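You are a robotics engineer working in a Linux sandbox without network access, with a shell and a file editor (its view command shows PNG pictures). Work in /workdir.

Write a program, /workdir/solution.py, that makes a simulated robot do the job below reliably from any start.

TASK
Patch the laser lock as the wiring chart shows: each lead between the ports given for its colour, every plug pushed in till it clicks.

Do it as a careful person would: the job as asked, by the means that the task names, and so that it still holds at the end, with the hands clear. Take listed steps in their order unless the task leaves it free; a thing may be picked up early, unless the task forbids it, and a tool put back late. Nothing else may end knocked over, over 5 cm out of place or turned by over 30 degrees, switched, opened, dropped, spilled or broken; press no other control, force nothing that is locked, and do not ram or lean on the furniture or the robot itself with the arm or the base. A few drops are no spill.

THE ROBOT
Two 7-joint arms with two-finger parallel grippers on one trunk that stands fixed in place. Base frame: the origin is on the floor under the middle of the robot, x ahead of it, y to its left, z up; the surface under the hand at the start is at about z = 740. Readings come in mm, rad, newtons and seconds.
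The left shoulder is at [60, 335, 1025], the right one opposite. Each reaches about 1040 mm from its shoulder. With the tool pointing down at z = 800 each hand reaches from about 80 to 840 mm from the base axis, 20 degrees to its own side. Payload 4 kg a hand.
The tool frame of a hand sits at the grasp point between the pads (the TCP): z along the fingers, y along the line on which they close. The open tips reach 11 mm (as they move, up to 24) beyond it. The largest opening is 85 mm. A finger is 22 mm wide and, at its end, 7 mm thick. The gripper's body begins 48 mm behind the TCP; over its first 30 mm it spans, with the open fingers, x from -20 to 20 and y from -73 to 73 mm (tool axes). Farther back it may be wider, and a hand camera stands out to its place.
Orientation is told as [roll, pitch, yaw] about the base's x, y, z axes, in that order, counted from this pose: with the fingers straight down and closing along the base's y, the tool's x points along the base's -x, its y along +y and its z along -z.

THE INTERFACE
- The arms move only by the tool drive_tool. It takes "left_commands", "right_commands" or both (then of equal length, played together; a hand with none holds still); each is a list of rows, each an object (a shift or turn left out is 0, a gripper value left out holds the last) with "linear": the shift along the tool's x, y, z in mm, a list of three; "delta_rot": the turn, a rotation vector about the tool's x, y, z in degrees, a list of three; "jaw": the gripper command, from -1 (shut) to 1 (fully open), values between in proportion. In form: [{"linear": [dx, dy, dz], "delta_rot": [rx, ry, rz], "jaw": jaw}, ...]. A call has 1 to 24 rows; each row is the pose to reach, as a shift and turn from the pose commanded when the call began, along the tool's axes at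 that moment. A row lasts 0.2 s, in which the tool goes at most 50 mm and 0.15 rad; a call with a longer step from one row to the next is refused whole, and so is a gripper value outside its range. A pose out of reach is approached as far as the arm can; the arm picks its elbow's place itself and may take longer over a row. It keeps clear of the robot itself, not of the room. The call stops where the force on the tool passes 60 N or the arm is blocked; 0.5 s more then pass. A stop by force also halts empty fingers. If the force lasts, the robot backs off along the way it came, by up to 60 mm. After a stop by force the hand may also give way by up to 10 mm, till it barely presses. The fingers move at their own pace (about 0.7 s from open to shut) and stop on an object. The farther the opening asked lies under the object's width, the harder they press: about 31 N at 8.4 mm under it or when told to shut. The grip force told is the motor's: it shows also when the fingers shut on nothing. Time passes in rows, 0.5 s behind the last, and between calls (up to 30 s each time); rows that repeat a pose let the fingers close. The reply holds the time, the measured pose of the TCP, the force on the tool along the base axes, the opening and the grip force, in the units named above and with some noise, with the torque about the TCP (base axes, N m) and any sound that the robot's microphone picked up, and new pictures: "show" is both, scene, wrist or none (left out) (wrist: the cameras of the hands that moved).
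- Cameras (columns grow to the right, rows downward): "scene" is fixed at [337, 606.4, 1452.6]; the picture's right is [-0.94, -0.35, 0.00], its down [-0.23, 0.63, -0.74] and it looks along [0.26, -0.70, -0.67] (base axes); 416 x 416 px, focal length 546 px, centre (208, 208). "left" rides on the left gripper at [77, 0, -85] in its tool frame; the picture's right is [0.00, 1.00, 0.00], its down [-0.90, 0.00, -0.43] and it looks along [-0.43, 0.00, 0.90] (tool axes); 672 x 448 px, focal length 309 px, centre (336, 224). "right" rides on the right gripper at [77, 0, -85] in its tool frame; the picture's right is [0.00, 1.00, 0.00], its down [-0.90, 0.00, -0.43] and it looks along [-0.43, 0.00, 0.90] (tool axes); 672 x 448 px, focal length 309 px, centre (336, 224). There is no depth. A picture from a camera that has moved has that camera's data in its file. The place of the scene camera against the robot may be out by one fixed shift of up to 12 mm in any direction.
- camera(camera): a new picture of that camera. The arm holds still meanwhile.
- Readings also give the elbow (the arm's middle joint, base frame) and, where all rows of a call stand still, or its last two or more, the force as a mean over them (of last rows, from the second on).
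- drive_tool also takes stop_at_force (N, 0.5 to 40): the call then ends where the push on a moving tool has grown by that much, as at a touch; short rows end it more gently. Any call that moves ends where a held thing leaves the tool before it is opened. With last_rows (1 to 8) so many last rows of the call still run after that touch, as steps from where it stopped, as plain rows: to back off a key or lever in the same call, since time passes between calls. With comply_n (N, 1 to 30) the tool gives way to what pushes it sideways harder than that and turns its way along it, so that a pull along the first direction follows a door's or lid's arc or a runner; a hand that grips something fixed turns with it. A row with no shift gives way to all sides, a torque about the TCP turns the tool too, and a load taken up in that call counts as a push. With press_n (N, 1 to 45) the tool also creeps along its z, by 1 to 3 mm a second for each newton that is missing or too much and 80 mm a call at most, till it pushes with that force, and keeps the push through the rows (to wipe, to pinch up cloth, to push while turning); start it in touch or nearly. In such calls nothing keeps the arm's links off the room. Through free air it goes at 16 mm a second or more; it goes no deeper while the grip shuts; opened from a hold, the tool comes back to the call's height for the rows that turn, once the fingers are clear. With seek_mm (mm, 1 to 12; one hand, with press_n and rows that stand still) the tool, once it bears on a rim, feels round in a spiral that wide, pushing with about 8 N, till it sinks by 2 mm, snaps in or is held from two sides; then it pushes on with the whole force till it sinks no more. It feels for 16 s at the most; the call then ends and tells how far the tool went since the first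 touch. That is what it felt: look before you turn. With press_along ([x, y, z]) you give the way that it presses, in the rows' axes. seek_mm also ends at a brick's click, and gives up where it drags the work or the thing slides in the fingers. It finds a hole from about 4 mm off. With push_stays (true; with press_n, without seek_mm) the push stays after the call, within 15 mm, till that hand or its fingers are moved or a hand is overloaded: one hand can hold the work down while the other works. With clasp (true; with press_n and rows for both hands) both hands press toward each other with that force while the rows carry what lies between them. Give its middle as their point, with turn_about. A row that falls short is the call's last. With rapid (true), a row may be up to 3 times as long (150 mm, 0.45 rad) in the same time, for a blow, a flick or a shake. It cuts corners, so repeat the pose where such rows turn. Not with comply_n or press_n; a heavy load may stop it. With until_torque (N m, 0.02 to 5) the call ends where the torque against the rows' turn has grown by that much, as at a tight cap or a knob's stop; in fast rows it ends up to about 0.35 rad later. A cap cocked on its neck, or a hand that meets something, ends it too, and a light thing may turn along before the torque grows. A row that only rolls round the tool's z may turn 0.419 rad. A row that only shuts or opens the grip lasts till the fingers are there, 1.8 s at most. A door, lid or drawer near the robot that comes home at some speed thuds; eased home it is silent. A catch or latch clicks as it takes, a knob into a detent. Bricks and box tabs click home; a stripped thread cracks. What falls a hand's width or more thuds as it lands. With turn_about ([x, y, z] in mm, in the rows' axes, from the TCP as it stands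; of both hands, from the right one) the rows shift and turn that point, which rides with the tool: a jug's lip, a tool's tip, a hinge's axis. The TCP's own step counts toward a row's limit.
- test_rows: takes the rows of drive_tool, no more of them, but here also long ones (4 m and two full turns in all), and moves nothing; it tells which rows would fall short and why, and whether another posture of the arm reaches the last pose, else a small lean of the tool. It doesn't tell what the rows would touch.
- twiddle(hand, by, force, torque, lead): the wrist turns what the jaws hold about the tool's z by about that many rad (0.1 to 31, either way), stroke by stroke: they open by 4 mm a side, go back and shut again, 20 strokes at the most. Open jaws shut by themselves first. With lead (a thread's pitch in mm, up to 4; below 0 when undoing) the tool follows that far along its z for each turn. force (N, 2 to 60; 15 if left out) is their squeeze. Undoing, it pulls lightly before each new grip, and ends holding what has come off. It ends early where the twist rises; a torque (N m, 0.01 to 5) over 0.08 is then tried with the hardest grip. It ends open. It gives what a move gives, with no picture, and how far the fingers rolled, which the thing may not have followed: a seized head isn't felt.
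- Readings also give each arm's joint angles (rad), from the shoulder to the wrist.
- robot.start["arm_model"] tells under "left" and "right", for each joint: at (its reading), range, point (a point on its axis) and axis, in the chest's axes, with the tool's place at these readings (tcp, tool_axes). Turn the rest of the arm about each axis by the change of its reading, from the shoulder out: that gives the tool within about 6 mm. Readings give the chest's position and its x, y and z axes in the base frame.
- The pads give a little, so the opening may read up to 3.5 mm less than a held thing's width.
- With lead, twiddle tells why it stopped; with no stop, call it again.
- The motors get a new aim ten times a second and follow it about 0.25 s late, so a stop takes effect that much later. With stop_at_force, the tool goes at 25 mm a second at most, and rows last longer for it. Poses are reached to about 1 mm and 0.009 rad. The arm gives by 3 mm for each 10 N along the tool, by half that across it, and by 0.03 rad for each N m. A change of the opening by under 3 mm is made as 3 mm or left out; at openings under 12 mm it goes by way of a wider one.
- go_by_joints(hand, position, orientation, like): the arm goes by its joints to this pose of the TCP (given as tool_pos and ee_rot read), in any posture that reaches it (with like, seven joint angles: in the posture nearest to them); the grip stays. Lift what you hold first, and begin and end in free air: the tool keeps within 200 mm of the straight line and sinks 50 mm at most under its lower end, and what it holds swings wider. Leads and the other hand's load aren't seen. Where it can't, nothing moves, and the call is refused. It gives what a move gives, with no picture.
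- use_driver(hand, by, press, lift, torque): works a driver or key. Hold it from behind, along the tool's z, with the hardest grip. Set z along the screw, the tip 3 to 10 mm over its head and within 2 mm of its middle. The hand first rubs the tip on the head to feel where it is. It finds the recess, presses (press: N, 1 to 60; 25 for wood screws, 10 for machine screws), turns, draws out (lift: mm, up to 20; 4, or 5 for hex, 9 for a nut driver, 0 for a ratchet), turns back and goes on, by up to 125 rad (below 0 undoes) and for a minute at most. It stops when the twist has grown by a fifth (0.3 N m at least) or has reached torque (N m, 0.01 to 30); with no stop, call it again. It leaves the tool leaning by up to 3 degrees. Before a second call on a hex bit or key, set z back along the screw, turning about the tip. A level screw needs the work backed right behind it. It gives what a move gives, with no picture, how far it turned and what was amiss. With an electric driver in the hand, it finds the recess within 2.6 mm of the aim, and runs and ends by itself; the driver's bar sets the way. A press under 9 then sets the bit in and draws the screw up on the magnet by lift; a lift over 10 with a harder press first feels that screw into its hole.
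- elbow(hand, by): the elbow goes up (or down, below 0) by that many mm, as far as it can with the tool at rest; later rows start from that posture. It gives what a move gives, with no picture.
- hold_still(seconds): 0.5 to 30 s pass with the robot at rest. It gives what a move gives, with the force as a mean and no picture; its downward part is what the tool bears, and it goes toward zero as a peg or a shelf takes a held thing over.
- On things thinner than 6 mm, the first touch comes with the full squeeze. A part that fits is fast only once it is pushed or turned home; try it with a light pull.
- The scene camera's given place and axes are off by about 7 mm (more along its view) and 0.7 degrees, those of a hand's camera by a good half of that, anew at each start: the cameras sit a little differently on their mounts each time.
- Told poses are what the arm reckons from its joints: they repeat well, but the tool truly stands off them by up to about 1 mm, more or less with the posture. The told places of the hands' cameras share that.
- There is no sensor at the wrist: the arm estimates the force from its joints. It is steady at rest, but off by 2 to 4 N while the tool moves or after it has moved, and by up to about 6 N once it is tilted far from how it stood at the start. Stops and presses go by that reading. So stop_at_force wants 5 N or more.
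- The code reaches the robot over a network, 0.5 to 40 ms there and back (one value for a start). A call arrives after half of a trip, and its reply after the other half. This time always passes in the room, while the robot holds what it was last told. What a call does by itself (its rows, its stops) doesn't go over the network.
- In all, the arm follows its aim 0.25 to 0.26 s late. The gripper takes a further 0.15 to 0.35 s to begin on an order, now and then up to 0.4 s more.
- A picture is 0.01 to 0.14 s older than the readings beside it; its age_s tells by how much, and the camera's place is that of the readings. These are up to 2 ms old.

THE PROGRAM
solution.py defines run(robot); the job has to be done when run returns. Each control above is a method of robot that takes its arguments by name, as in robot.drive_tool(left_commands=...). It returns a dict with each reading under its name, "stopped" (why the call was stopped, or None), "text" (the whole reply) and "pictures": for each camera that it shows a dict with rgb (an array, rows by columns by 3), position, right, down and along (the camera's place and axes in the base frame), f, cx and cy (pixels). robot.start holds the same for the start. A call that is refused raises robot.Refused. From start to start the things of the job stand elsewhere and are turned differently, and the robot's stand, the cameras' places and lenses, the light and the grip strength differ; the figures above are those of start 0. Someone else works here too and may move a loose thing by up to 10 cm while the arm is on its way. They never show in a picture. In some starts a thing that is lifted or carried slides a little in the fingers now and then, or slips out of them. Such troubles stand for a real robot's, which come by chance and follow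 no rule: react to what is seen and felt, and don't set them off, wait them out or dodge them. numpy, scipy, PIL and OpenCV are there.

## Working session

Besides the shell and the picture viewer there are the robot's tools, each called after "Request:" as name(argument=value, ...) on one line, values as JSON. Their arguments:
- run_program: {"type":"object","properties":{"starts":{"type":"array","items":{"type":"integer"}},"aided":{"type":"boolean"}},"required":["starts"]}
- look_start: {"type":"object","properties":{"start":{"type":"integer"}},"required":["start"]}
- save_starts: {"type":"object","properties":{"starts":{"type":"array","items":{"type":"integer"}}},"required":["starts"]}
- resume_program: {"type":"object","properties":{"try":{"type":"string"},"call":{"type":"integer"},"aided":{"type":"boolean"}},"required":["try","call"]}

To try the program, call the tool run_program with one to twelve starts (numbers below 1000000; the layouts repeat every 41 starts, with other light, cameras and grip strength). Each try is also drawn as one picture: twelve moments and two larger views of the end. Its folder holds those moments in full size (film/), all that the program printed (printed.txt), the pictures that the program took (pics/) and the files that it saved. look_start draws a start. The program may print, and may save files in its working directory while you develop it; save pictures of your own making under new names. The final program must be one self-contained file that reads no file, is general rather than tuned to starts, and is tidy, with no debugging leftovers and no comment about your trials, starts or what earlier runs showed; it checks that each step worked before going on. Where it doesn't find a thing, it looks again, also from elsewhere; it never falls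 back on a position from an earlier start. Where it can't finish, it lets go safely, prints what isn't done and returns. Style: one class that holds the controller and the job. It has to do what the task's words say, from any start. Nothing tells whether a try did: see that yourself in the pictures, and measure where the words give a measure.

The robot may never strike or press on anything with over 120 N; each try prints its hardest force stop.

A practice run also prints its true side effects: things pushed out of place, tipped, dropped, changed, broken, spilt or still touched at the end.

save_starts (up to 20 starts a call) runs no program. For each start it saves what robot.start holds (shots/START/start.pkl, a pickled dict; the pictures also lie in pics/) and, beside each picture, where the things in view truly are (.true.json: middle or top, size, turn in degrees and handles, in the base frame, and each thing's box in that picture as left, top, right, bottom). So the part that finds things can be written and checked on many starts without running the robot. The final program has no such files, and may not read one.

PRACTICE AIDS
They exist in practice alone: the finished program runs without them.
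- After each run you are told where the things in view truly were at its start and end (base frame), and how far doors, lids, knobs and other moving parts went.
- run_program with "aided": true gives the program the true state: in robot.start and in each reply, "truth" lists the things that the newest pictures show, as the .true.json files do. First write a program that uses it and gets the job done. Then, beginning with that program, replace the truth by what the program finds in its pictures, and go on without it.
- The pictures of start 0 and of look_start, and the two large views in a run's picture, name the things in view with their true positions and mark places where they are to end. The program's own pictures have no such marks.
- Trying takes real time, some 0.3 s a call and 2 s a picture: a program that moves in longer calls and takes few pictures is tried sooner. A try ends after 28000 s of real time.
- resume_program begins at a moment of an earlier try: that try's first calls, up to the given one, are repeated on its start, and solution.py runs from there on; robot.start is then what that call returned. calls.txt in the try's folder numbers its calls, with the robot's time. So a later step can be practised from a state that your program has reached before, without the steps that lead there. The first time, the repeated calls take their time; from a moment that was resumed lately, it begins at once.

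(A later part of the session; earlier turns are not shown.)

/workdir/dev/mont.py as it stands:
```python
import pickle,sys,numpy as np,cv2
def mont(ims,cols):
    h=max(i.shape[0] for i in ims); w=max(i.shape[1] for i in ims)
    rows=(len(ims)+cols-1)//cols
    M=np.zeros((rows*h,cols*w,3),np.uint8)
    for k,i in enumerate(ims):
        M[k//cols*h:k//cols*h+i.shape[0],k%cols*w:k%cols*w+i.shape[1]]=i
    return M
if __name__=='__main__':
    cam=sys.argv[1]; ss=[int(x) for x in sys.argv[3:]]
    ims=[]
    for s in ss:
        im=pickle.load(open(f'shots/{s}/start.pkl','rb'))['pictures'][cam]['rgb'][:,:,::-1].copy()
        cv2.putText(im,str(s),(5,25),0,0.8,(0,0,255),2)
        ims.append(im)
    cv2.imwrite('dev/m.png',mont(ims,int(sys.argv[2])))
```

View /workdir/dev/m1.png

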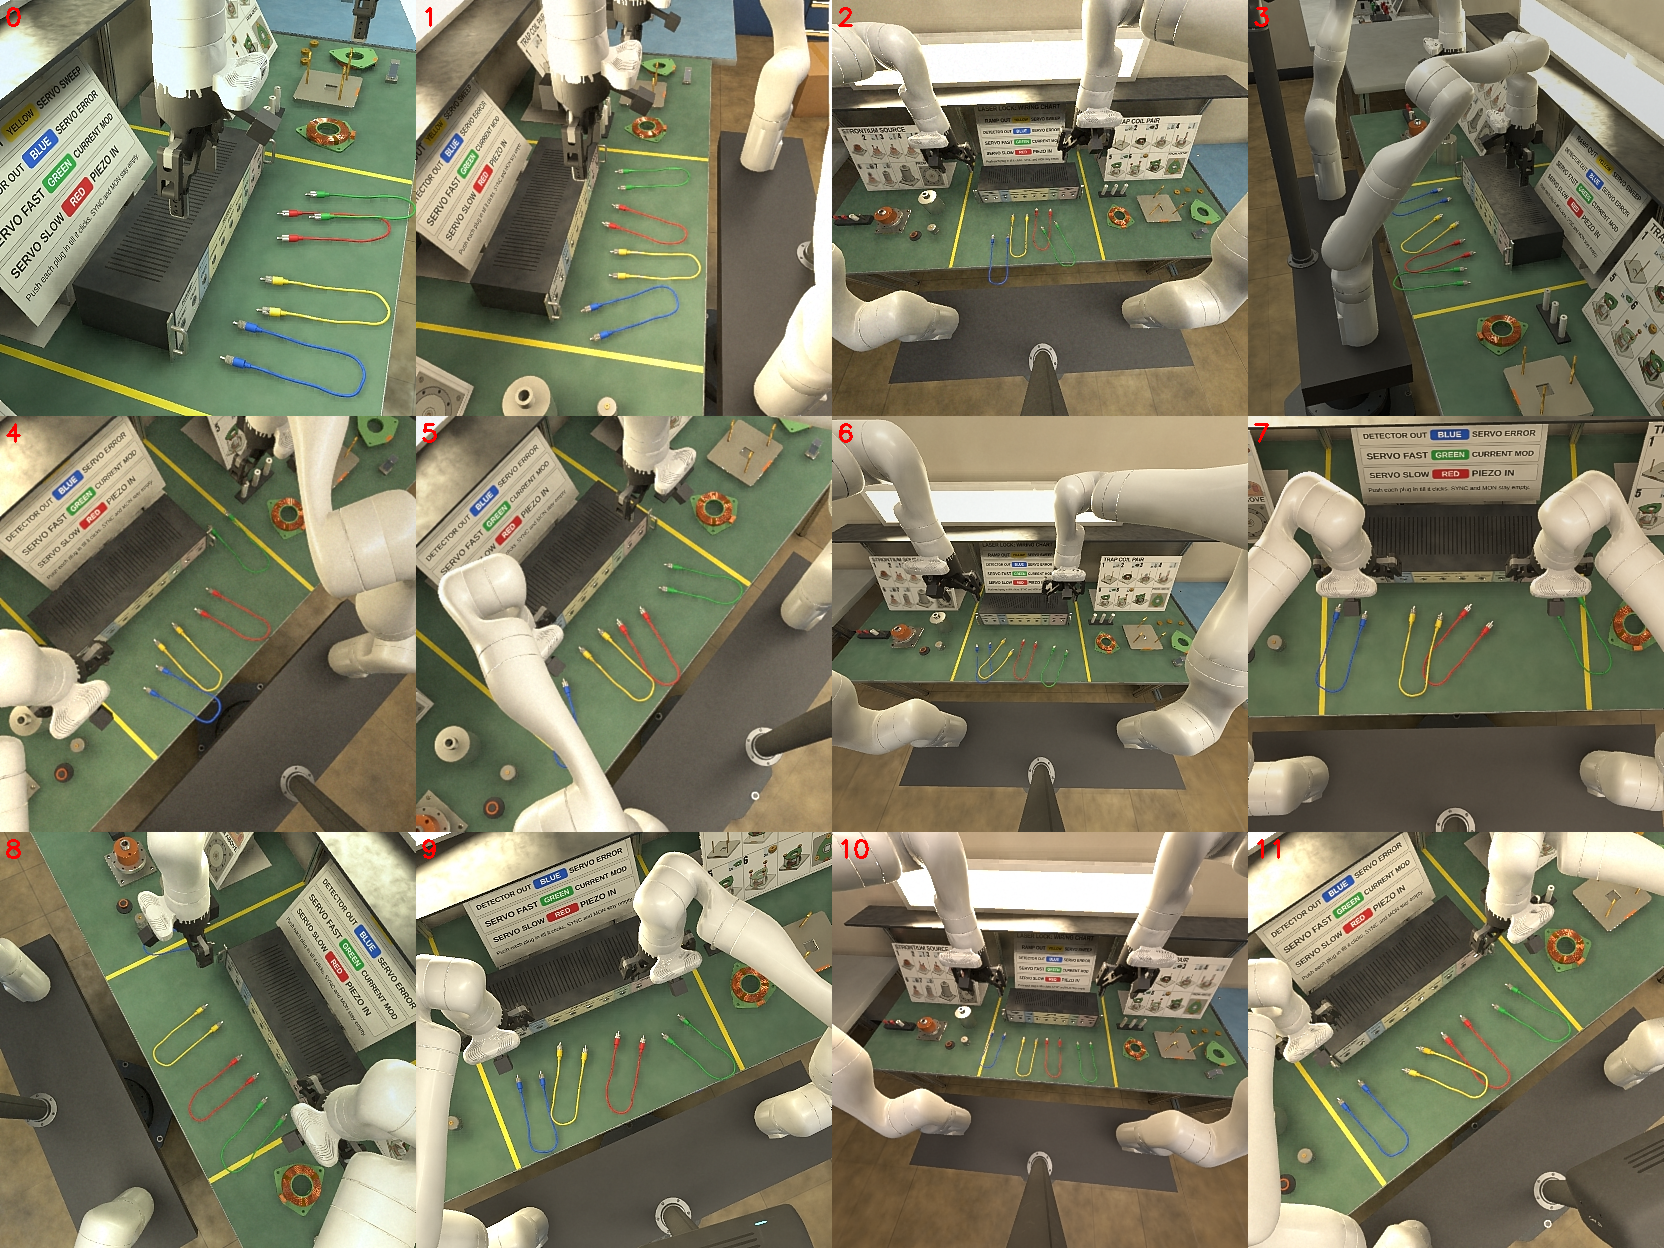

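View /workdir/dev/m2.png

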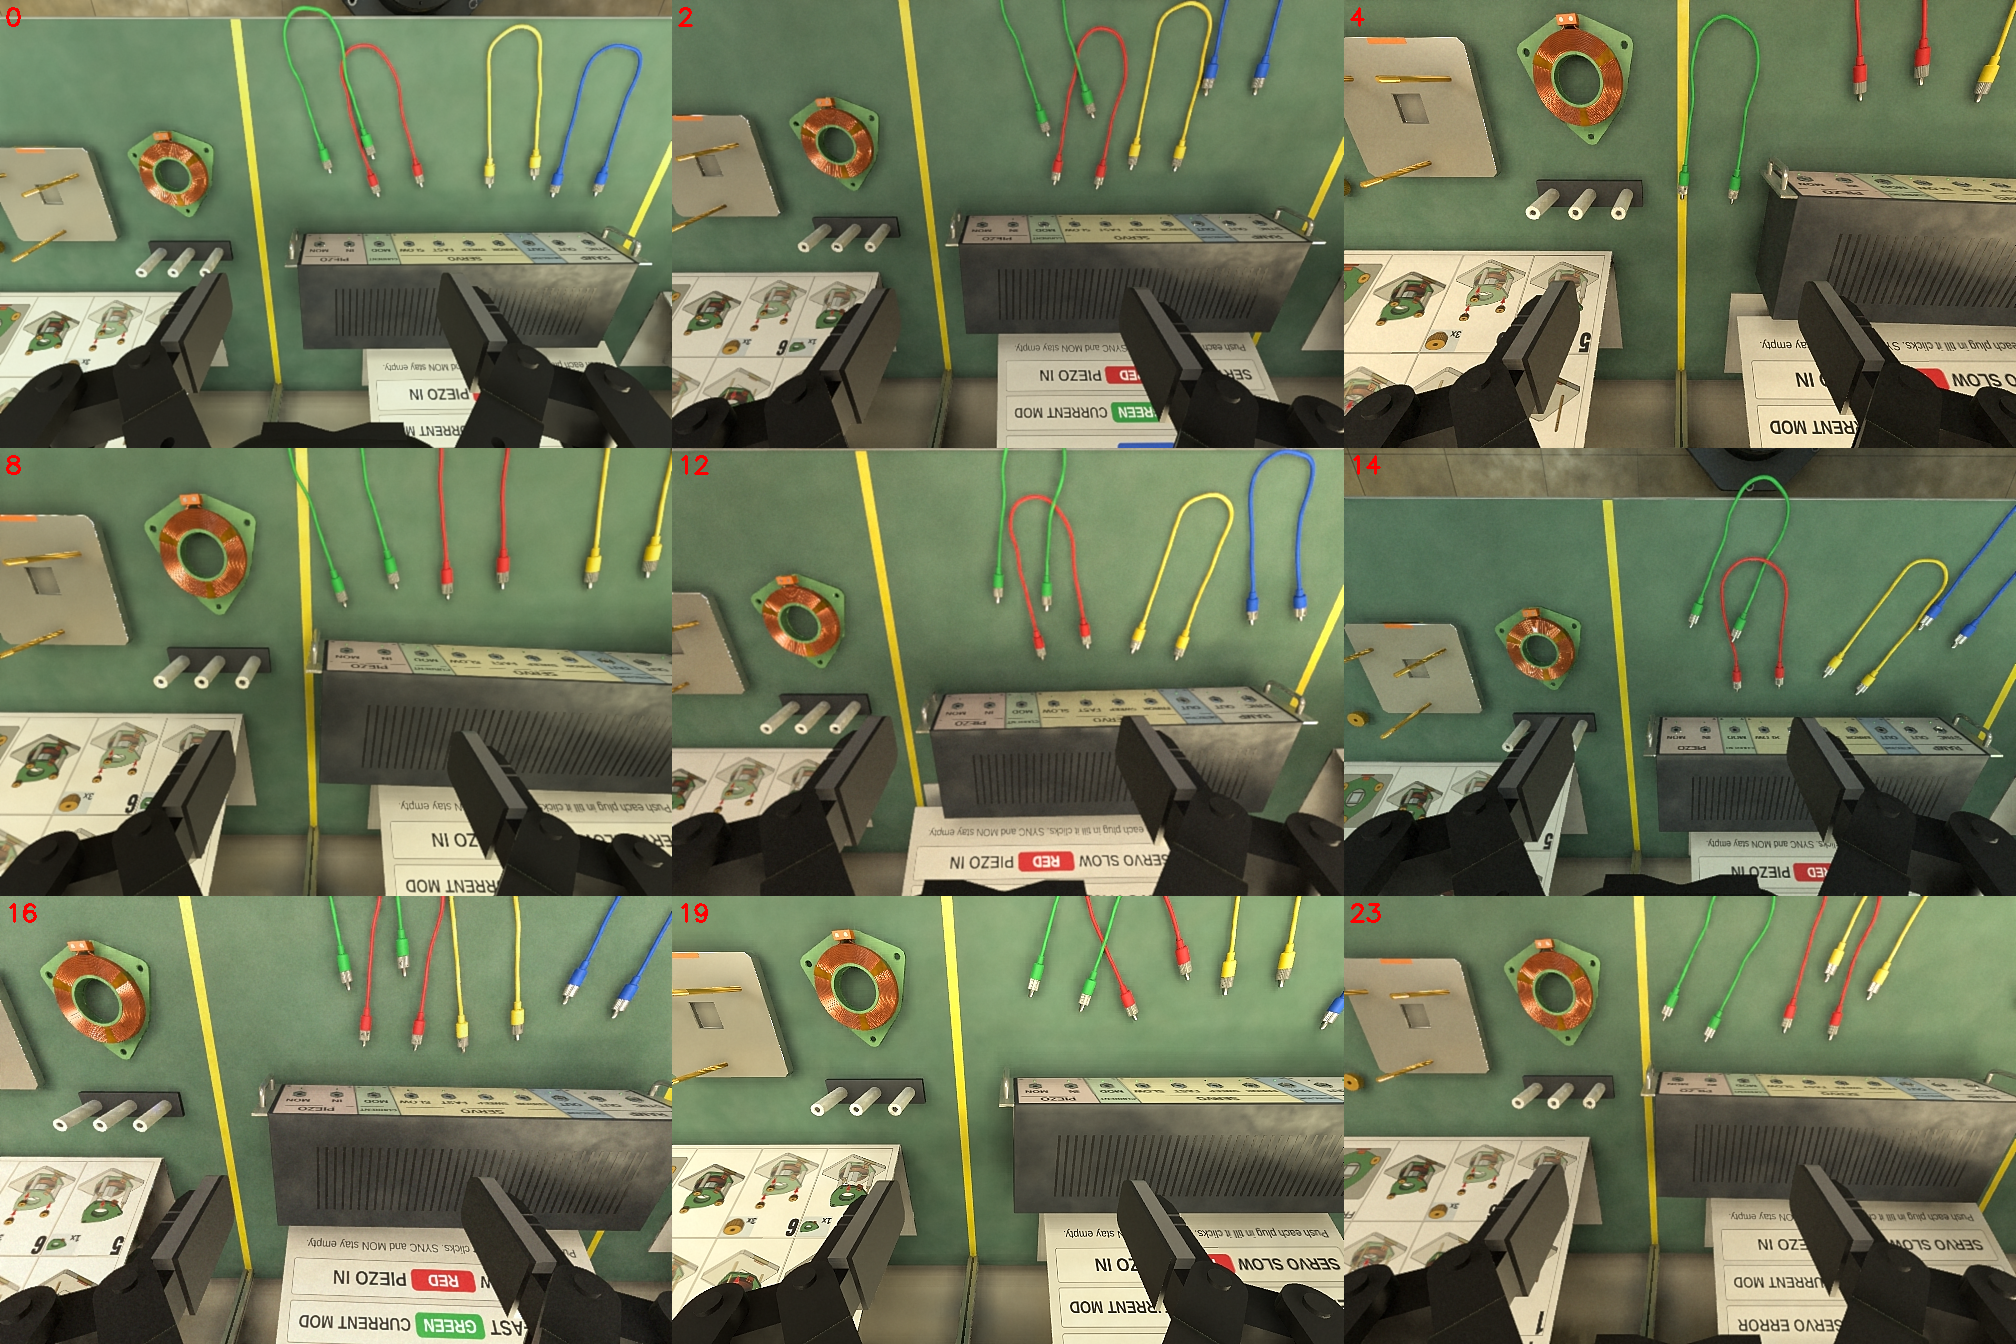

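```bash
cd /workdir; cat > dev/base.py <<'E'
import numpy as np, cv2, pickle
from scipy.spatial.transform import Rotation as Rot
R0=np.diag([-1.,1.,-1.])
def ori(yaw=0,tilt=0,roll=0,flip=False):
    R=Rot.from_euler('xyz',[roll,-tilt,yaw],degrees=True).as_matrix()@R0
    return R@np.diag([-1.,-1,1]) if flip else R
class B:
    def __init__(s,robot):
        s.r=robot; s.last=robot.start; s.cmd={h:s.meas(h) for h in('left','right')}; s.n=0
    def meas(s,h):
        return np.array(s.last[h+'_tool_pos'],float), Rot.from_euler('xyz',s.last[h+'_ee_rot']).as_matrix()@R0
    def move(s,h,p=None,R=None,jaw=None,step=40,astep=0.13,hold=0,v=False,**kw):
        p0,Ra=s.cmd[h]
        p=p0 if p is None else np.array(p,float); R=Ra if R is None else R
        rv=Rot.from_matrix(Ra.T@R).as_rotvec(); d=Ra.T@(p-p0)
        n=int(max(1,np.ceil(np.linalg.norm(d)/step),np.ceil(np.linalg.norm(rv)/astep)))
        if n+hold>24:
            s.move(h,(p+p0)/2,Ra@Rot.from_rotvec(rv/2).as_matrix(),jaw,step,astep,**kw)
            return s.move(h,p,R,jaw,step,astep,hold,v,**kw)
        rows=[]
        for k in list(range(1,n+1))+[n]*hold:
            row={'linear':(d*k/n).tolist(),'delta_rot':np.degrees(rv*k/n).tolist()}
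            if jaw is not None: row['jaw']=jaw
            rows.append(row)
        s.last=s.r.drive_tool(**{h+'_commands':rows},**kw)
        s.cmd[h]=(p,R)
        if s.last['stopped']: s.cmd[h]=s.meas(h)
        if v or s.last['stopped']: print(s.last['text'])
        else: print('move',h,p.round(1),'->',s.last[h+'_tool_pos'],s.last[h+'_ee_rot'],'F',s.last[h+'_contact_force'],'w',s.last[h+'_width'],'t',s.last['time_s'])
        return s.last
    def pic(s,c,name=None):
        o=s.r.camera(camera=c)
        s.n+=1
        pickle.dump(o,open(f'{name or s.n}.pkl','wb'))
        return o
E
cat dev/base.py > solution.py; cat >> solution.py <<'E'
def run(robot):
    b=B(robot)
    print(robot.start['truth'])
    b.move('left',[400,380,1050],ori())
    b.move('right',[400,-58,950],ori(0,0),v=True); o=b.pic('right'); print(o.keys(),o['text'])
    b.move('right',[400,-58,900],ori(0,30)); b.pic('right')
    b.move('right',[400,-58,850],ori(0,45)); b.pic('right')
    b.move('right',[480,-58,810],ori(0,40)); b.pic('right');b.pic('scene')
    b.move('right',[480,60,810],ori(0,40)); b.pic('right')
    b.move('right',[480,-180,810],ori(0,40)); b.pic('right')
    b.move('right',[480,20,950],ori(0,55)); b.pic('right')
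    b.move('right',[440,-9,850],ori(0,0)); b.pic('right')
    b.move('right',[440,-9,790],ori(0,0),jaw=-0.3); b.pic('right')
    b.move('right',[440,-9,790],ori(0,25),jaw=-1,hold=4); b.pic('right');b.pic('scene')
    b.move('left',[450,250,820],ori(-90,45)); b.pic('left')
E
```

```text
(no output)
```

Request:
run_program(starts=[0], aided=true)

```text
start 0: the program ran to its end; ended at 26 s after 25 calls; force stops 0; side effects: none; picture: runs/004_start0/film.png
truly, at the start (base frame, mm): yellow patch lead middle [331.0, 2.0, 743.0]; yellow plug middle [432.0, 56.0, 746.0], turned -79.0 degrees; yellow plug middle [445.0, -9.0, 746.0], turned -79.0 degrees; blue patch lead middle [350.0, 126.0, 743.0]; blue plug middle [458.0, 162.0, 746.0], turned -89.0 degrees; blue plug middle [460.0, 96.0, 746.0], turned -89.0 degrees; green patch lead middle [308.0, -259.0, 744.0]; green plug middle [401.0, -193.0, 746.0], turned -68.0 degrees; green plug middle [422.0, -255.0, 746.0], turned -71.0 degrees; red patch lead middle [349.0, -185.0, 743.0]; red plug middle [444.0, -116.0, 746.0], turned -70.0 degrees; red plug middle [460.0, -182.0, 746.0], turned -68.0 degrees; lock chassis middle [613.0, -58.0, 790.0], turned -90.0 degrees; heat shield middle [540.0, 385.0, 797.0], turned -90.0 degrees; wiring chart middle [828.0, 26.0, 898.0], turned -89.0 degrees; steel nozzle middle [415.0, 360.0, 762.0], turned -90.0 degrees
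truly, at the end (base frame, mm): yellow patch lead middle [331.0, 2.0, 743.0]; yellow plug middle [432.0, 56.0, 746.0], turned -79.0 degrees; yellow plug middle [445.0, -9.0, 746.0], turned -79.0 degrees; blue patch lead middle [350.0, 126.0, 743.0]; blue plug middle [458.0, 162.0, 746.0], turned -89.0 degrees; blue plug middle [460.0, 96.0, 746.0], turned -89.0 degrees; green patch lead middle [308.0, -259.0, 744.0]; green plug middle [401.0, -193.0, 746.0], turned -68.0 degrees; green plug middle [422.0, -255.0, 746.0], turned -71.0 degrees; red patch lead middle [349.0, -185.0, 743.0]; red plug middle [444.0, -116.0, 746.0], turned -70.0 degrees; red plug middle [460.0, -182.0, 746.0], turned -68.0 degrees; heat shield middle [540.0, 385.0, 797.0], turned -90.0 degrees; lock chassis middle [613.0, -58.0, 790.0], turned -90.0 degrees; wiring chart middle [828.0, 26.0, 898.0], turned -89.0 degrees; source leaflet middle [764.0, 565.0, 873.0], turned -90.0 degrees
': 0, 'foot_top_z': [740.0, 840.0]}, {'name': 'heat shield', 'centre': [540.0, 385.0, 797.0], 'size': [76.0, 76.0, 115.0], 'yaw': -90.0, 'tilt': 0, 'foot_top_z': [740.0, 855.0]}, {'name': 'wiring chart', 'centre': [828.0, 26.0, 898.0], 'size': [420.0, 178.0, 315.0], 'yaw': -89.0, 'tilt': 0, 'foot_top_z': [740.0, 1055.0]}, {'name': 'steel nozzle', 'centre': [415.0, 360.0, 762.0], 'size': [35.0, 35.0, 44.0], 'yaw': -90.0, 'tilt': 0, 'foot_top_z': [740.0, 784.0]}]
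move left [ 400.  380. 1050.] -> [399.8, 380.2, 1050.1] [-0.002, -0.002, -0.003] F [-0.3, -1.1, 0.2] w 85.1 t 2.4
time_s: 5.0
left_tool_pos: [400.0, 380.1, 1050.0]
left_ee_rot: [0.0, 0.0, -0.002]
left_contact_force: [-0.5, -1.9, 0.2]
left_ft_torque: [0.22, -0.02, 0.0]
left_width: 85.1
left_finger_force: 0.1
left_joint angles: [-1.049, 0.227, -1.089, 1.719, 0.208, 1.321, 3.061]
left_elbow: [97.0, 412.1, 1436.1]
right_tool_pos: [400.1, -58.7, 950.4]
right_ee_rot: [0.0, -0.002, 0.0]
right_contact_force: [0.6, 1.2, 1.5]
right_ft_torque: [-0.08, -0.04, -0.12]
right_width: 85.1
right_finger_force: 0.0
right_joint angles: [-0.035, 0.684, -1.18, 1.665, 0.665, 1.251, 1.854]
right_elbow: [320.8, -347.9, 1355.1]
right joints allow a turn about the tool's z of: [6.283, -1.745]
chest position: [-0.2, -0.0, 1024.7]
chest axes: [[1.0, 0.0, 0.0], [0.0, 1.0, 0.0], [0.0, 0.0, 1.0]]
dict_keys(['stopped', 'text', 'taken', 'truth', 'pictures']) taken
move right [400. -58. 900.] -> [400.1, -58.5, 900.3] [0.003, -0.52, -0.002] F [0.3, -0.9, 0.3] w 85.1 t 7.4
move right [400. -58. 850.] -> [399.6, -57.5, 849.9] [-0.004, -0.784, 0.006] F [0.0, 0.5, -1.3] w 85.1 t 8.8
move right [480. -58. 810.] -> [480.3, -58.6, 809.8] [0.002, -0.696, -0.003] F [-0.4, -1.1, 1.1] w 85.1 t 10.1
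move right [480.  60. 810.] -> [479.8, 59.1, 810.2] [0.002, -0.696, -0.003] F [0.2, -0.8, -0.3] w 85.1 t 12.1
move right [ 480. -180.  810.] -> [479.9, -180.9, 810.6] [0.005, -0.696, -0.003] F [-1.6, -2.1, 0.6] w 85.1 t 13.8
move right [480.  20. 950.] -> [480.0, 19.1, 950.5] [0.0, -0.962, -0.002] F [-0.4, -2.2, 0.3] w 85.1 t 15.8
move right [440.  -9. 850.] -> [439.2, -8.9, 849.0] [0.0, 0.003, 0.004] F [-0.5, 1.2, 1.2] w 85.1 t 18.8
move right [440.  -9. 790.] -> [439.4, -8.7, 789.0] [0.0, -0.002, 0.003] F [0.3, 0.9, 1.2] w 30.0 t 20.3
move right [440.  -9. 790.] -> [439.7, -8.9, 789.7] [0.002, -0.433, -0.002] F [-0.3, -1.8, 1.5] w 0.0 t 22.5
move left [450. 250. 820.] -> [437.6, 280.0, 875.0] [-0.148, -0.614, -1.121] F [0.2, -1.0, 0.0] w 85.1 t 26.0
```

```bash
cd /workdir; ls runs/004_start0 runs/004_start0/pics; cat runs/004_start0/calls.txt | head -30; cat > dev/mm.py <<'E'
import sys,cv2,glob
sys.path.insert(0,'/workdir/dev')
from mont import mont
out=sys.argv[1]; cols=int(sys.argv[2]); ims=[]
for f in sys.argv[3:]:
    im=cv2.imread(f); cv2.putText(im,f.split('/')[-1][:-4],(5,20),0,0.6,(0,0,255),2); ims.append(im)
cv2.imwrite(out,mont(ims,cols))
E
python3 dev/mm.py dev/m1.png 3 $(ls runs/004_start0/pics/*right.png | head -12)
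```

```text
runs/004_start0:
1.pkl
10.pkl
11.pkl
12.pkl
13.pkl
2.pkl
3.pkl
4.pkl
5.pkl
6.pkl
7.pkl
8.pkl
9.pkl
calls.txt
film
film.png
pics
printed.txt
solution.py

runs/004_start0/pics:
000_left.json
000_left.png
000_right.json
000_right.png
000_scene.json
000_scene.png
004_right.json
004_right.png
006_right.json
006_right.png
008_right.json
008_right.png
011_right.json
011_right.png
012_scene.json
012_scene.png
014_right.json
014_right.png
016_right.json
016_right.png
019_right.json
019_right.png
021_right.json
021_right.png
023_right.json
023_right.png
026_right.json
026_right.png
027_scene.json
027_scene.png
029_left.json
029_left.png
1 2.4 s drive_tool
2 5.0 s drive_tool
3 5.1 s camera
4 7.4 s drive_tool
5 7.5 s camera
6 8.8 s drive_tool
7 8.8 s camera
8 10.1 s drive_tool
9 10.1 s camera
10 10.2 s camera
11 12.1 s drive_tool
12 12.1 s camera
13 13.8 s drive_tool
14 13.9 s camera
15 15.8 s drive_tool
16 15.9 s camera
17 18.8 s drive_tool
18 18.8 s camera
19 20.3 s drive_tool
20 20.4 s camera
21 22.5 s drive_tool
22 22.6 s camera
23 22.6 s camera
24 26.0 s drive_tool
25 26.0 s camera
```

View /workdir/dev/m1.png

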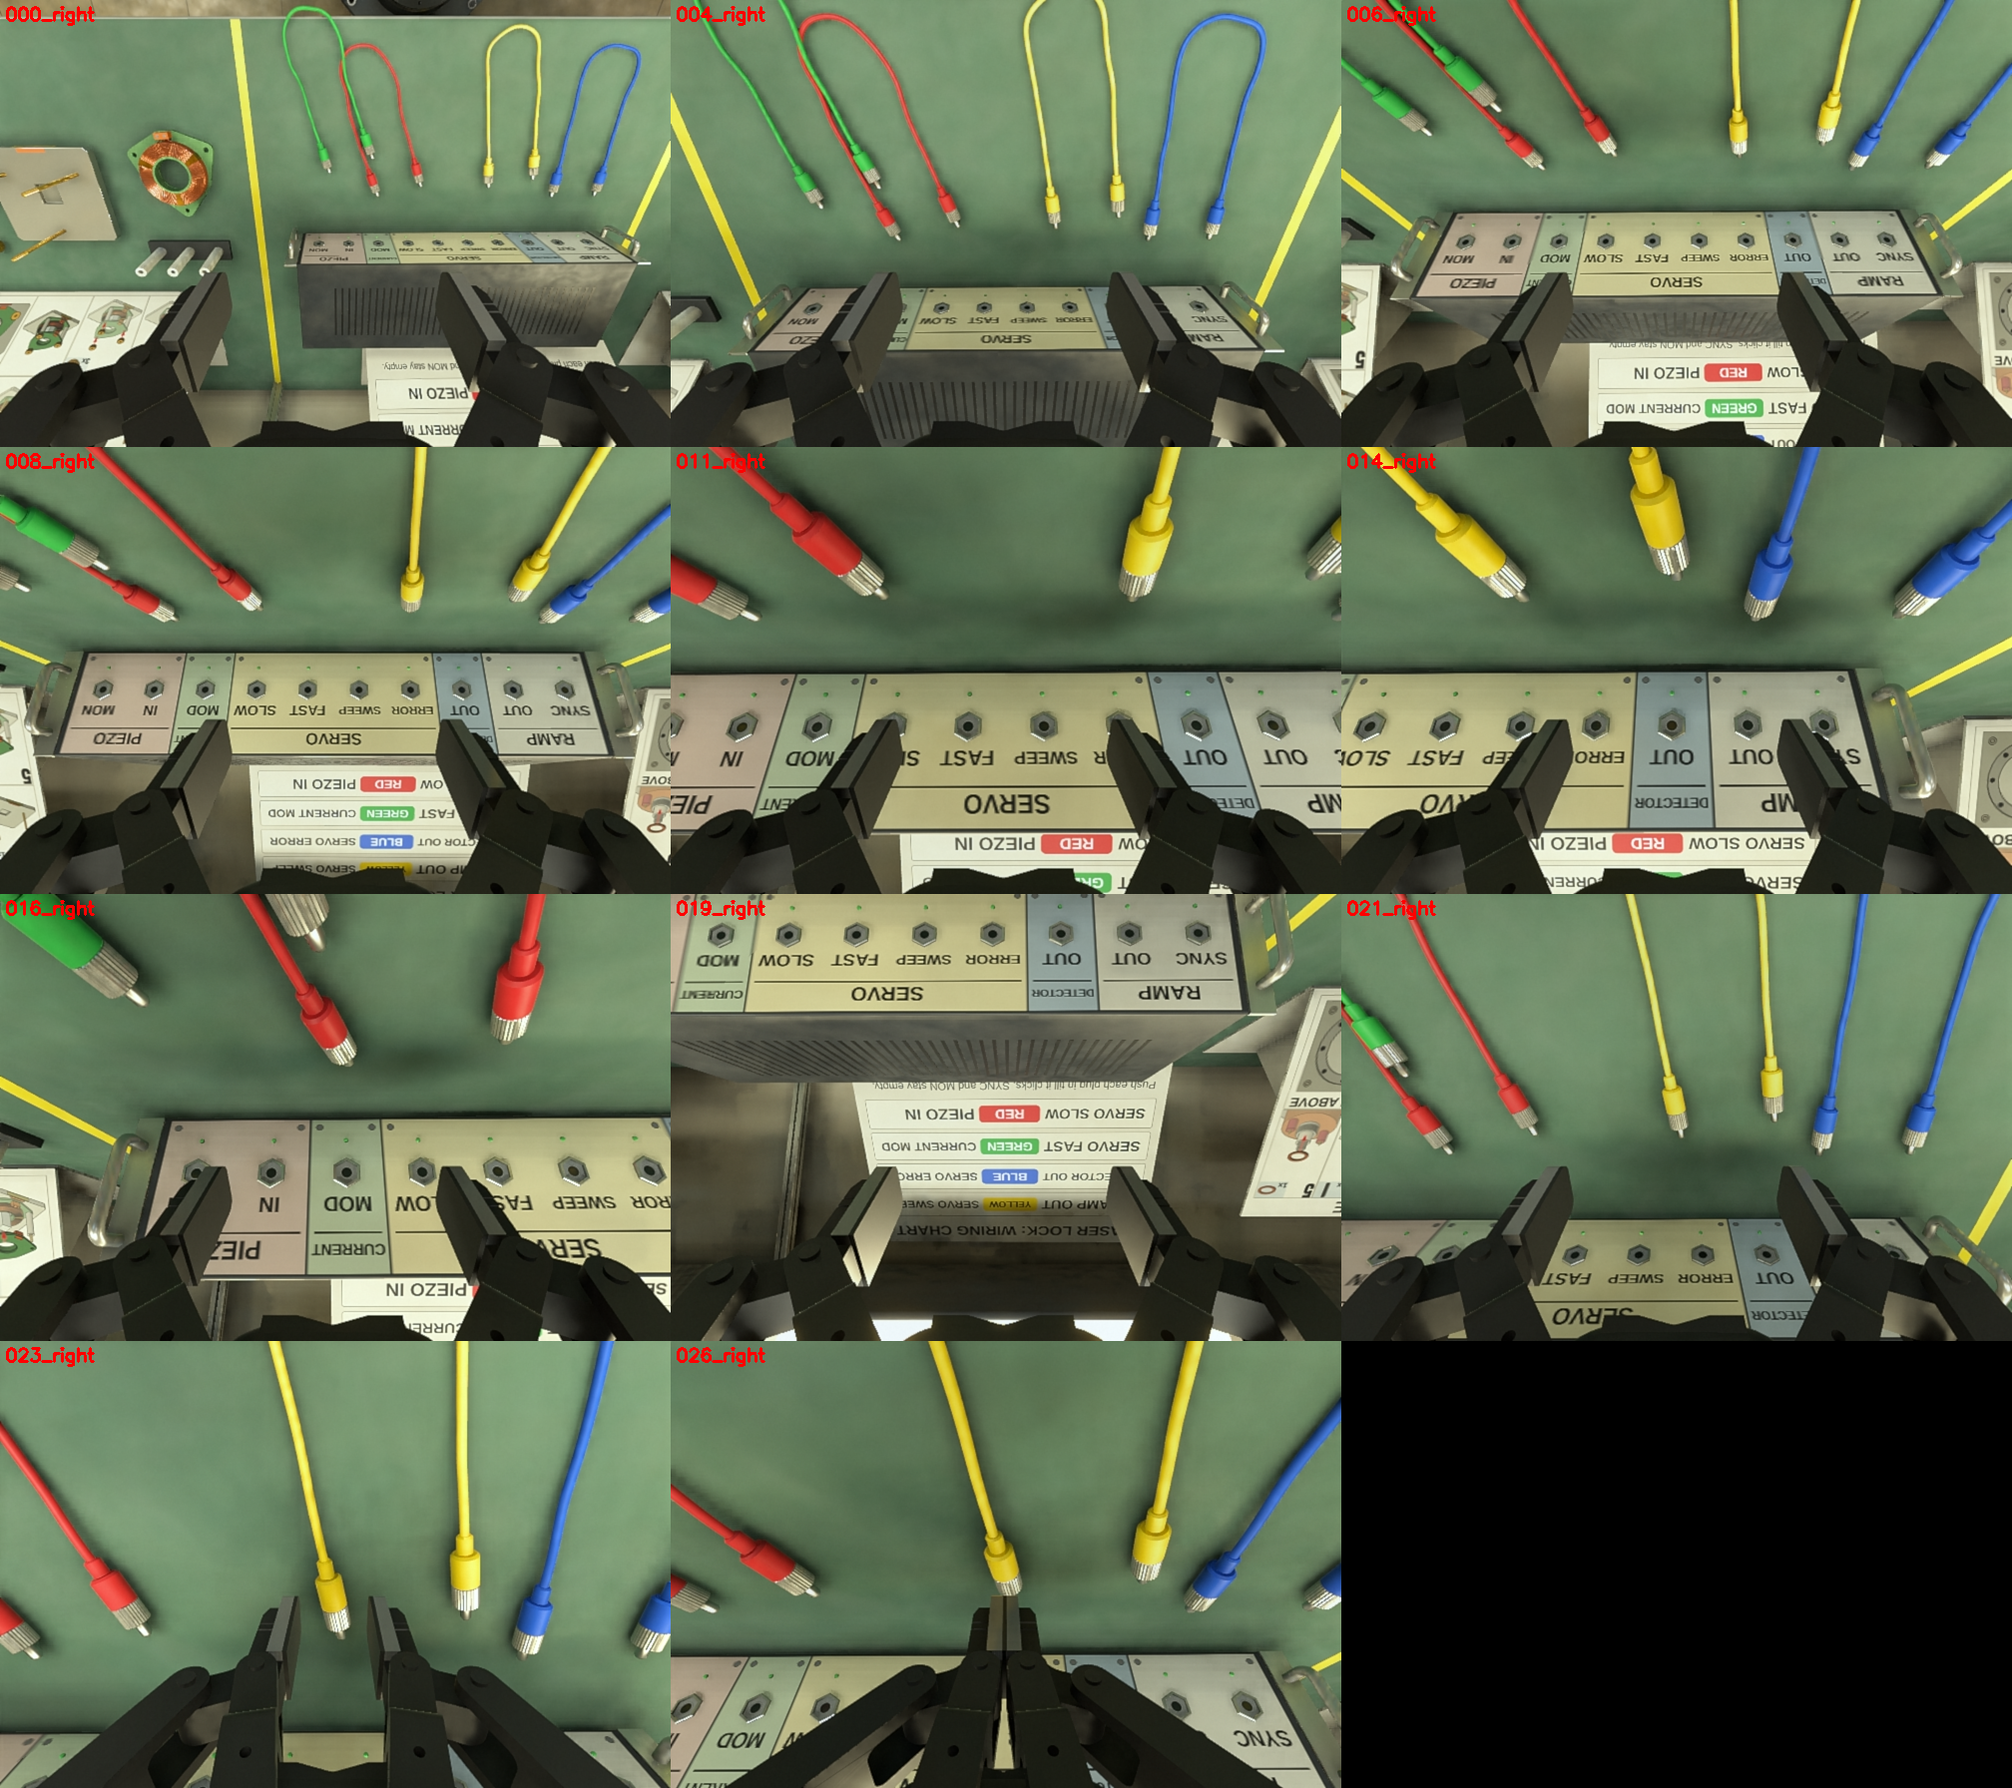

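```bash
cd /workdir; python3 - <<'E'
import cv2
a=cv2.imread('runs/004_start0/pics/016_right.png'); b=cv2.imread('runs/004_start0/pics/014_right.png')
import numpy as np
c1=cv2.resize(a[200:400,150:450],None,fx=4,fy=4,interpolation=cv2.INTER_CUBIC)
c2=cv2.resize(b[0:200,230:530],None,fx=4,fy=4,interpolation=cv2.INTER_CUBIC)
cv2.imwrite('dev/m1.png',np.vstack([c1,c2]))
E
python3 dev/mm.py dev/m2.png 3 runs/004_start0/pics/012_scene.png runs/004_start0/pics/027_scene.png runs/004_start0/pics/029_left.png; ls runs/004_start0/film
```

```text
00_0s.png
01_5s.png
02_5s.png
03_10s.png
04_10s.png
05_10s.png
06_16s.png
07_16s.png
08_23s.png
09_23s.png
10_23s.png
11_26s.png
```

View /workdir/dev/m1.png

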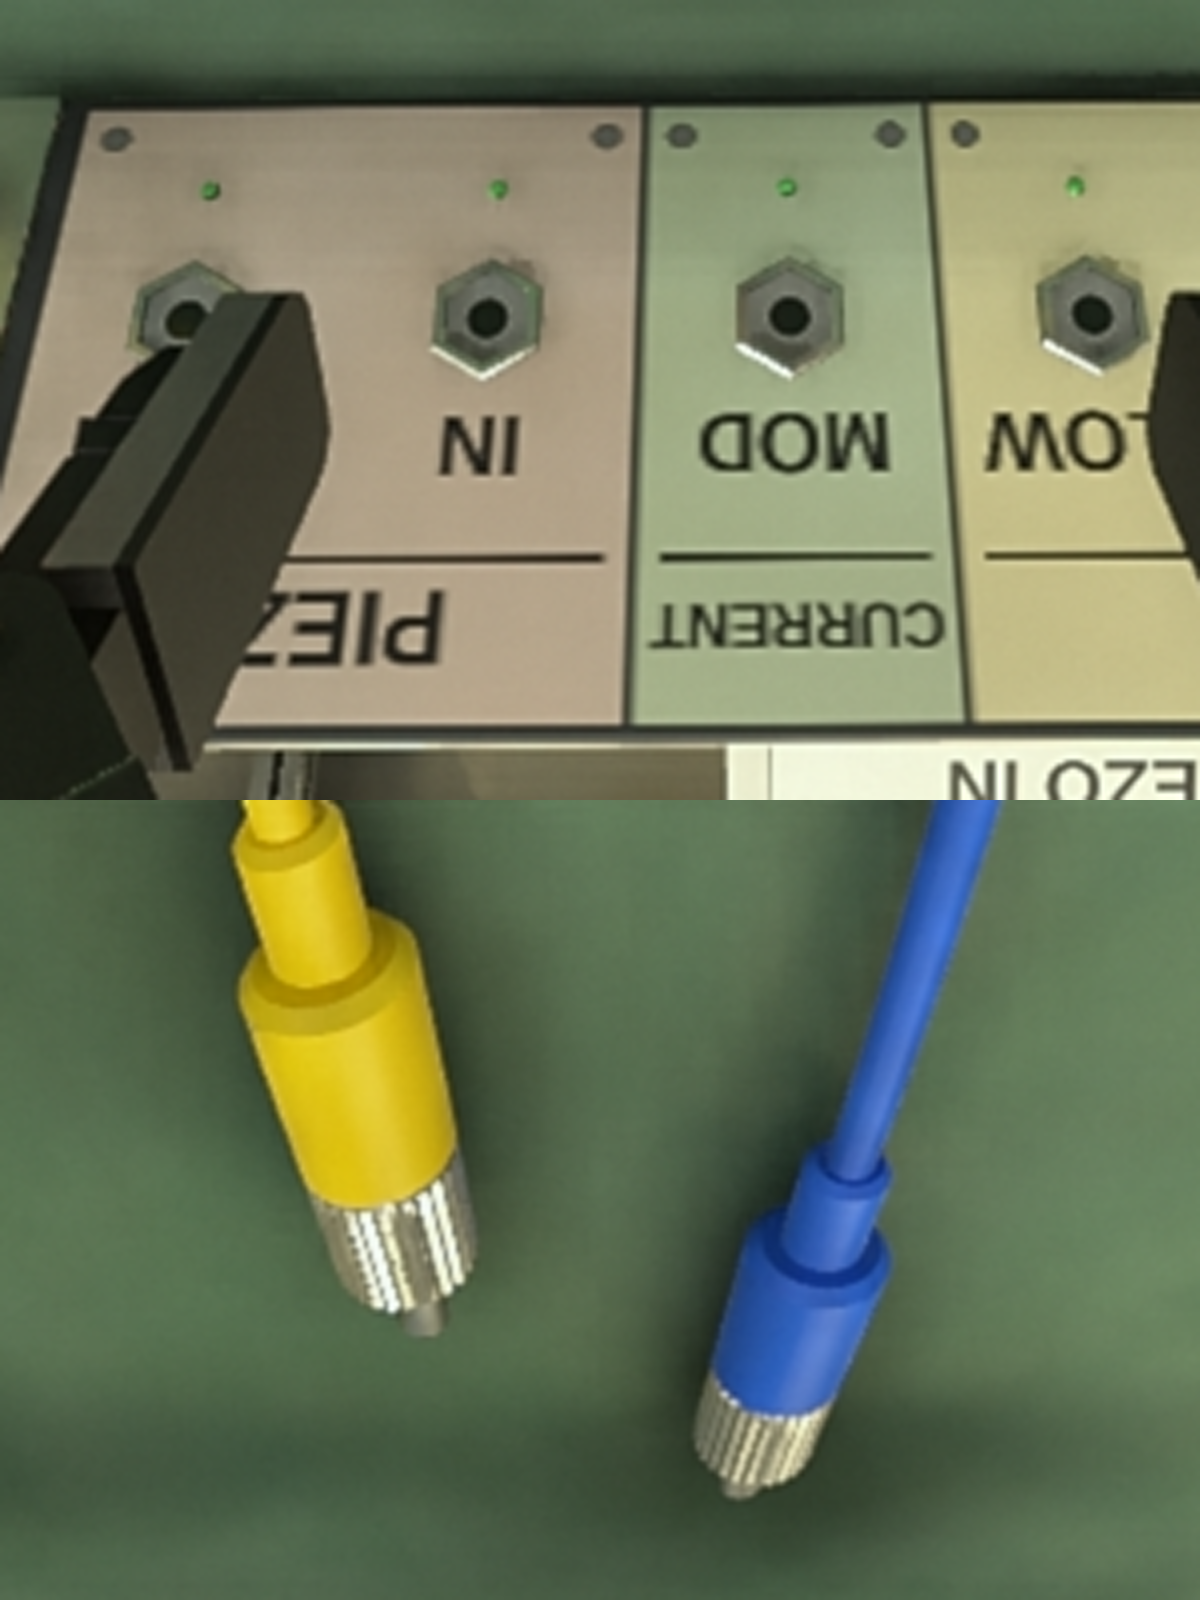

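View /workdir/runs/004_start0/film.png

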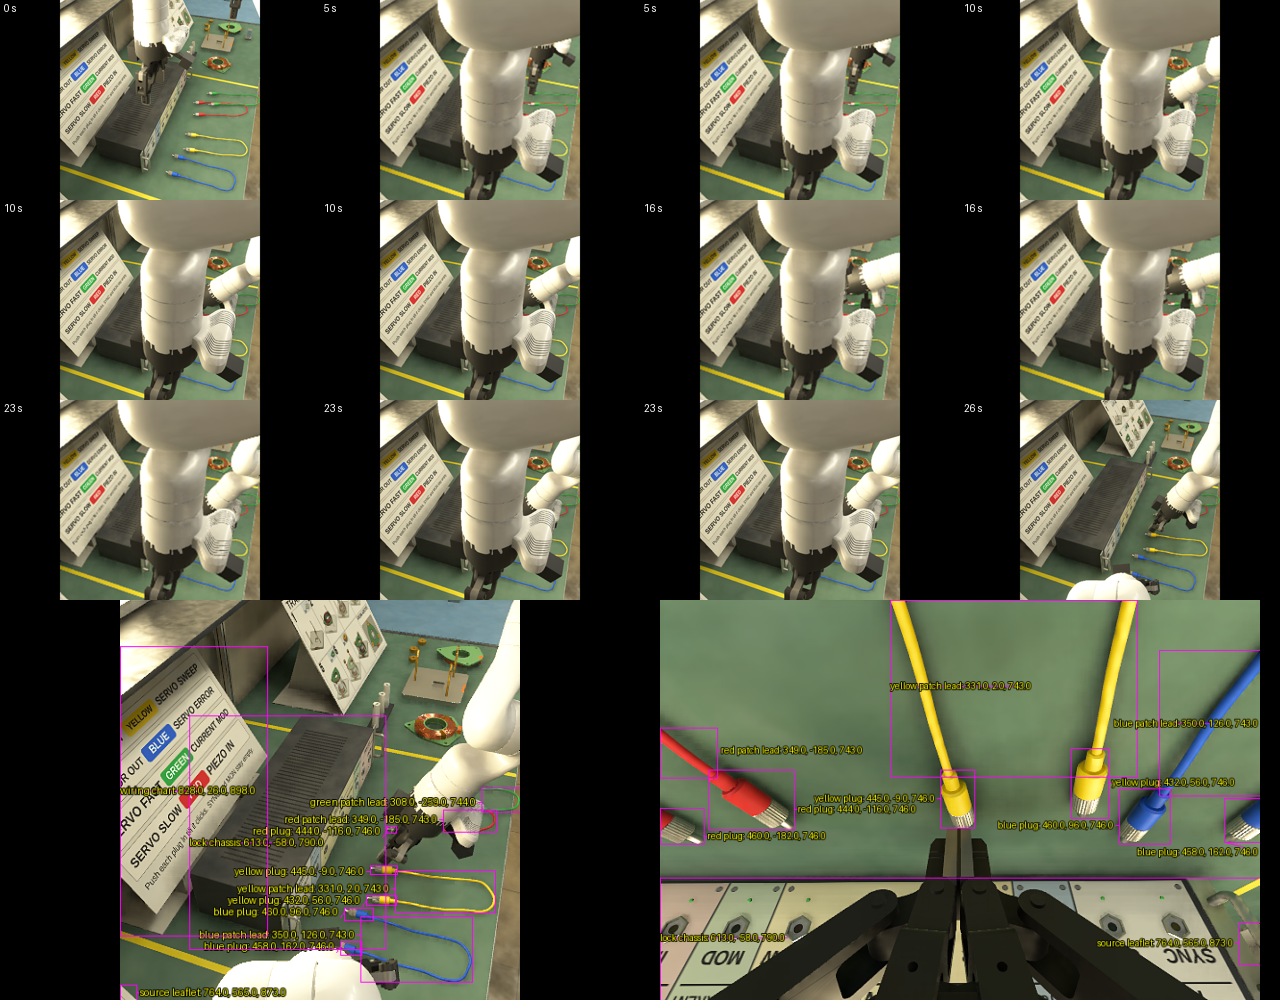

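```bash
cd /workdir; cat > dev/ba0.py <<'E'
import pickle,cv2,numpy as np
from scipy.optimize import least_squares
from scipy.spatial.transform import Rotation as Rot
P=[pickle.load(open(f'runs/004_start0/{k}.pkl','rb')) for k in (1,2,3,4,6,7,8,9,10,11)]
P=[p['pictures']['right'] for p in P]
def proj(p,X,c):
    Rc=np.stack([p['right'],p['down'],p['along']],1)
    u,_,vt=np.linalg.svd(Rc); Rc=u@vt
    Y=(X-p['position'])@Rc
    Y=(Y-c[:3])@Rot.from_rotvec(c[3:6]).as_matrix()
    x=Y[:,:2]/Y[:,2:]; r2=(x**2).sum(1,keepdims=True)
    return x*(1+c[6]*r2+c[8]*r2*r2)*p['f']*(1+c[7])+[p['cx'],p['cy']]
def ports(q):
    k=np.arange(10)-4.5
    return np.stack([q[0]+k*q[4]*np.sin(q[3]),q[1]-k*q[4]*np.cos(q[3]),q[2]+0*k],1)
def holes(rgb):
    g=cv2.cvtColor(rgb,cv2.COLOR_RGB2GRAY)
    out=[]
    for t in (25,35,45,55):
        n,lab,st,ce=cv2.connectedComponentsWithStats((g<t).astype(np.uint8))
        for i in range(1,n):
            x,y,w,h,a=st[i]
            if 6<a<300 and a>0.6*w*h and 0.5<w/h<2: out.append((*ce[i],a))
    return np.array(out)
H=[holes(p['rgb']) for p in P]
q=np.array([556,-58,780,0,44.]); c=np.zeros(9)
for gate in (14,8,4,2,1.5):
    obs=[]
    for i,p in enumerate(P):
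        uv=proj(p,ports(q),c)
        for k in range(10):
            d=np.linalg.norm(H[i][:,:2]-uv[k],axis=1); j=d.argmin()
            if d[j]<gate: obs.append((i,k,H[i][np.linalg.norm(H[i][:,:2]-H[i][j,:2],axis=1)<1.5,:2].mean(0)))
    def res(x):
        X=ports(x[:5]); U=[proj(p,X,x[5:]) for p in P]
        return np.concatenate([U[i][k]-uv for i,k,uv in obs]+[x[5:]/np.array([4,4,4,.01,.01,.01,.1,.02,.02])*0.3])
    r=least_squares(res,np.r_[q,c],loss='soft_l1',f_scale=0.5); q=r.x[:5]; c=r.x[5:]
    print(len(obs),q.round(3),c.round(4),np.sqrt((r.fun**2).mean()))
cov=np.linalg.inv(r.jac.T@r.jac)*0.3**2; print(np.sqrt(np.diag(cov)).round(4))
for n,(i,k,uv) in enumerate(obs): print(i,k,uv.round(1),r.fun[2*n:2*n+2].round(2))
pickle.dump((q,c),open('dev/ba0.pkl','wb'))
E
python3 dev/ba0.py
```

```text
50 [ 5.45348e+02 -5.88990e+01  7.83516e+02  9.00000e-03  4.60720e+01] [-9.3510e-01  2.2234e+00 -6.5070e+00 -6.0000e-04  2.9000e-03 -5.0000e-04
 -5.0000e-04 -2.3000e-03 -6.0000e-04] 0.17989320100741593
64 [ 5.45399e+02 -5.93050e+01  7.83439e+02  9.00000e-03  4.60810e+01] [-1.2094e+00  2.1535e+00 -6.3027e+00 -6.0000e-04  2.6000e-03 -4.0000e-04
 -1.7000e-03 -2.7000e-03  5.0000e-04] 0.19690394346894824
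64 [ 5.45399e+02 -5.93050e+01  7.83439e+02  9.00000e-03  4.60810e+01] [-1.2094e+00  2.1535e+00 -6.3027e+00 -6.0000e-04  2.6000e-03 -4.0000e-04
 -1.7000e-03 -2.7000e-03  5.0000e-04] 0.19690394346894824
64 [ 5.45399e+02 -5.93050e+01  7.83439e+02  9.00000e-03  4.60810e+01] [-1.2094e+00  2.1535e+00 -6.3027e+00 -6.0000e-04  2.6000e-03 -4.0000e-04
 -1.7000e-03 -2.7000e-03  5.0000e-04] 0.19690394346894824
64 [ 5.45399e+02 -5.93050e+01  7.83439e+02  9.00000e-03  4.60810e+01] [-1.2094e+00  2.1535e+00 -6.3027e+00 -6.0000e-04  2.6000e-03 -4.0000e-04
 -1.7000e-03 -2.7000e-03  5.0000e-04] 0.19690394346894824
[1.7980e-01 3.9689e+00 2.5000e-01 6.0000e-04 1.9600e-02 3.9671e+00
 2.4440e-01 3.8770e-01 6.0000e-04 4.0000e-04 3.0000e-04 2.8000e-03
 1.7000e-03 1.9000e-03]
0 0 [529. 307.] [ 0.15 -0.58]
0 3 [399.7 307.5] [ 0.2  -0.17]
0 4 [356.8 307.9] [ 0.05 -0.24]
0 5 [313.8 308. ] [ 0.01 -0.02]
0 6 [270.9 308.2] [-0.1   0.12]
0 9 [142. 309.] [-0.06  0.15]
1 0 [546.2 239.8] [0.07 0.28]
1 1 [499.2 240.1] [-0.04  0.24]
1 2 [452.1 240.4] [0.01 0.27]
1 3 [405.1 240.6] [0.04 0.26]
1 4 [358.2 240.9] [-0.03  0.27]
1 5 [311.2 241.1] [-0.02  0.28]
1 6 [264.4 241.5] [-0.07  0.19]
1 7 [217.5 241.8] [0.07 0.15]
1 8 [170.7 242.1] [0.11 0.12]
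1 9 [124.  242.4] [0.17 0.1 ]
2 0 [565.6 243.3] [0.05 0.14]
2 1 [513.9 243.1] [0.06 0.21]
2 2 [462.3 243.1] [0.1  0.19]
2 3 [410.9 243. ] [0.03 0.14]
2 4 [359.3 243. ] [0.13 0.06]
2 5 [307.9 242.9] [0.11 0.05]
2 6 [256.5 242.9] [0.14 0.02]
2 7 [205.1 242.8] [0.28 0.  ]
2 8 [153.9 242.8] [ 0.35 -0.06]
2 9 [102.7 242.7] [ 0.42 -0.05]
3 1 [603.2 278.4] [-0.14  0.15]
3 2 [526.4 278.7] [-0.14  0.15]
3 4 [373.6 279.3] [-0.22  0.05]
3 5 [297.6 279.7] [-0.22 -0.01]
3 7 [146.2 280.2] [-0.01 -0.05]
3 8 [ 70.9 280.5] [ 0.24 -0.14]
4 0 [483.3 278. ] [0.47 0.29]
4 1 [406.9 278.3] [0.3  0.34]
4 2 [330.7 278.6] [0.08 0.26]
4 3 [254.7 278.9] [-0.05  0.26]
4 4 [178.9 279.3] [-0.11  0.15]
4 5 [103.4 279.6] [-0.15  0.09]
4 6 [ 28.2 279.8] [-0.15  0.14]
5 3 [650.2 276.8] [-0.24 -0.14]
5 4 [574.4 277.3] [-0.4 -0.2]
5 5 [498.3 277.7] [-0.15 -0.19]
5 6 [422.6 278.3] [-0.13 -0.28]
5 7 [347.  278.7] [-0.07 -0.26]
5 8 [271.3 279.2] [ 0.19 -0.34]
5 9 [196.  279.4] [ 0.41 -0.23]
6 0 [528.1  38.7] [-0.05  0.16]
6 1 [459.2  39.1] [-0.03  0.01]
6 2 [390.6  39.3] [-0.14  0.01]
6 3 [322.1  39.7] [-0.24 -0.11]
6 4 [253.8  40.1] [-0.26 -0.18]
6 5 [185.6  40.4] [-0.22 -0.2 ]
6 6 [117.7  40.8] [-0.26 -0.23]
6 7 [50.  41.1] [-0.22 -0.2 ]
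7 2 [425.7 360.9] [ 0.62 -0.06]
7 3 [361.7 361.2] [ 0.32 -0.04]
7 4 [297.7 361.4] [ 0.13 -0.  ]
7 5 [233.6 361.6] [0.02 0.03]
7 7 [105.5 361.9] [-0.05  0.11]
9 0 [577.2 365.4] [ 0.06 -0.09]
9 1 [506.2 365.7] [ 0.11 -0.05]
9 6 [154.3 367.1] [-0.23 -0.2 ]
9 7 [ 84.4 367.4] [-0.23 -0.27]
9 8 [ 14.5 367.8] [ 0.07 -0.42]
```

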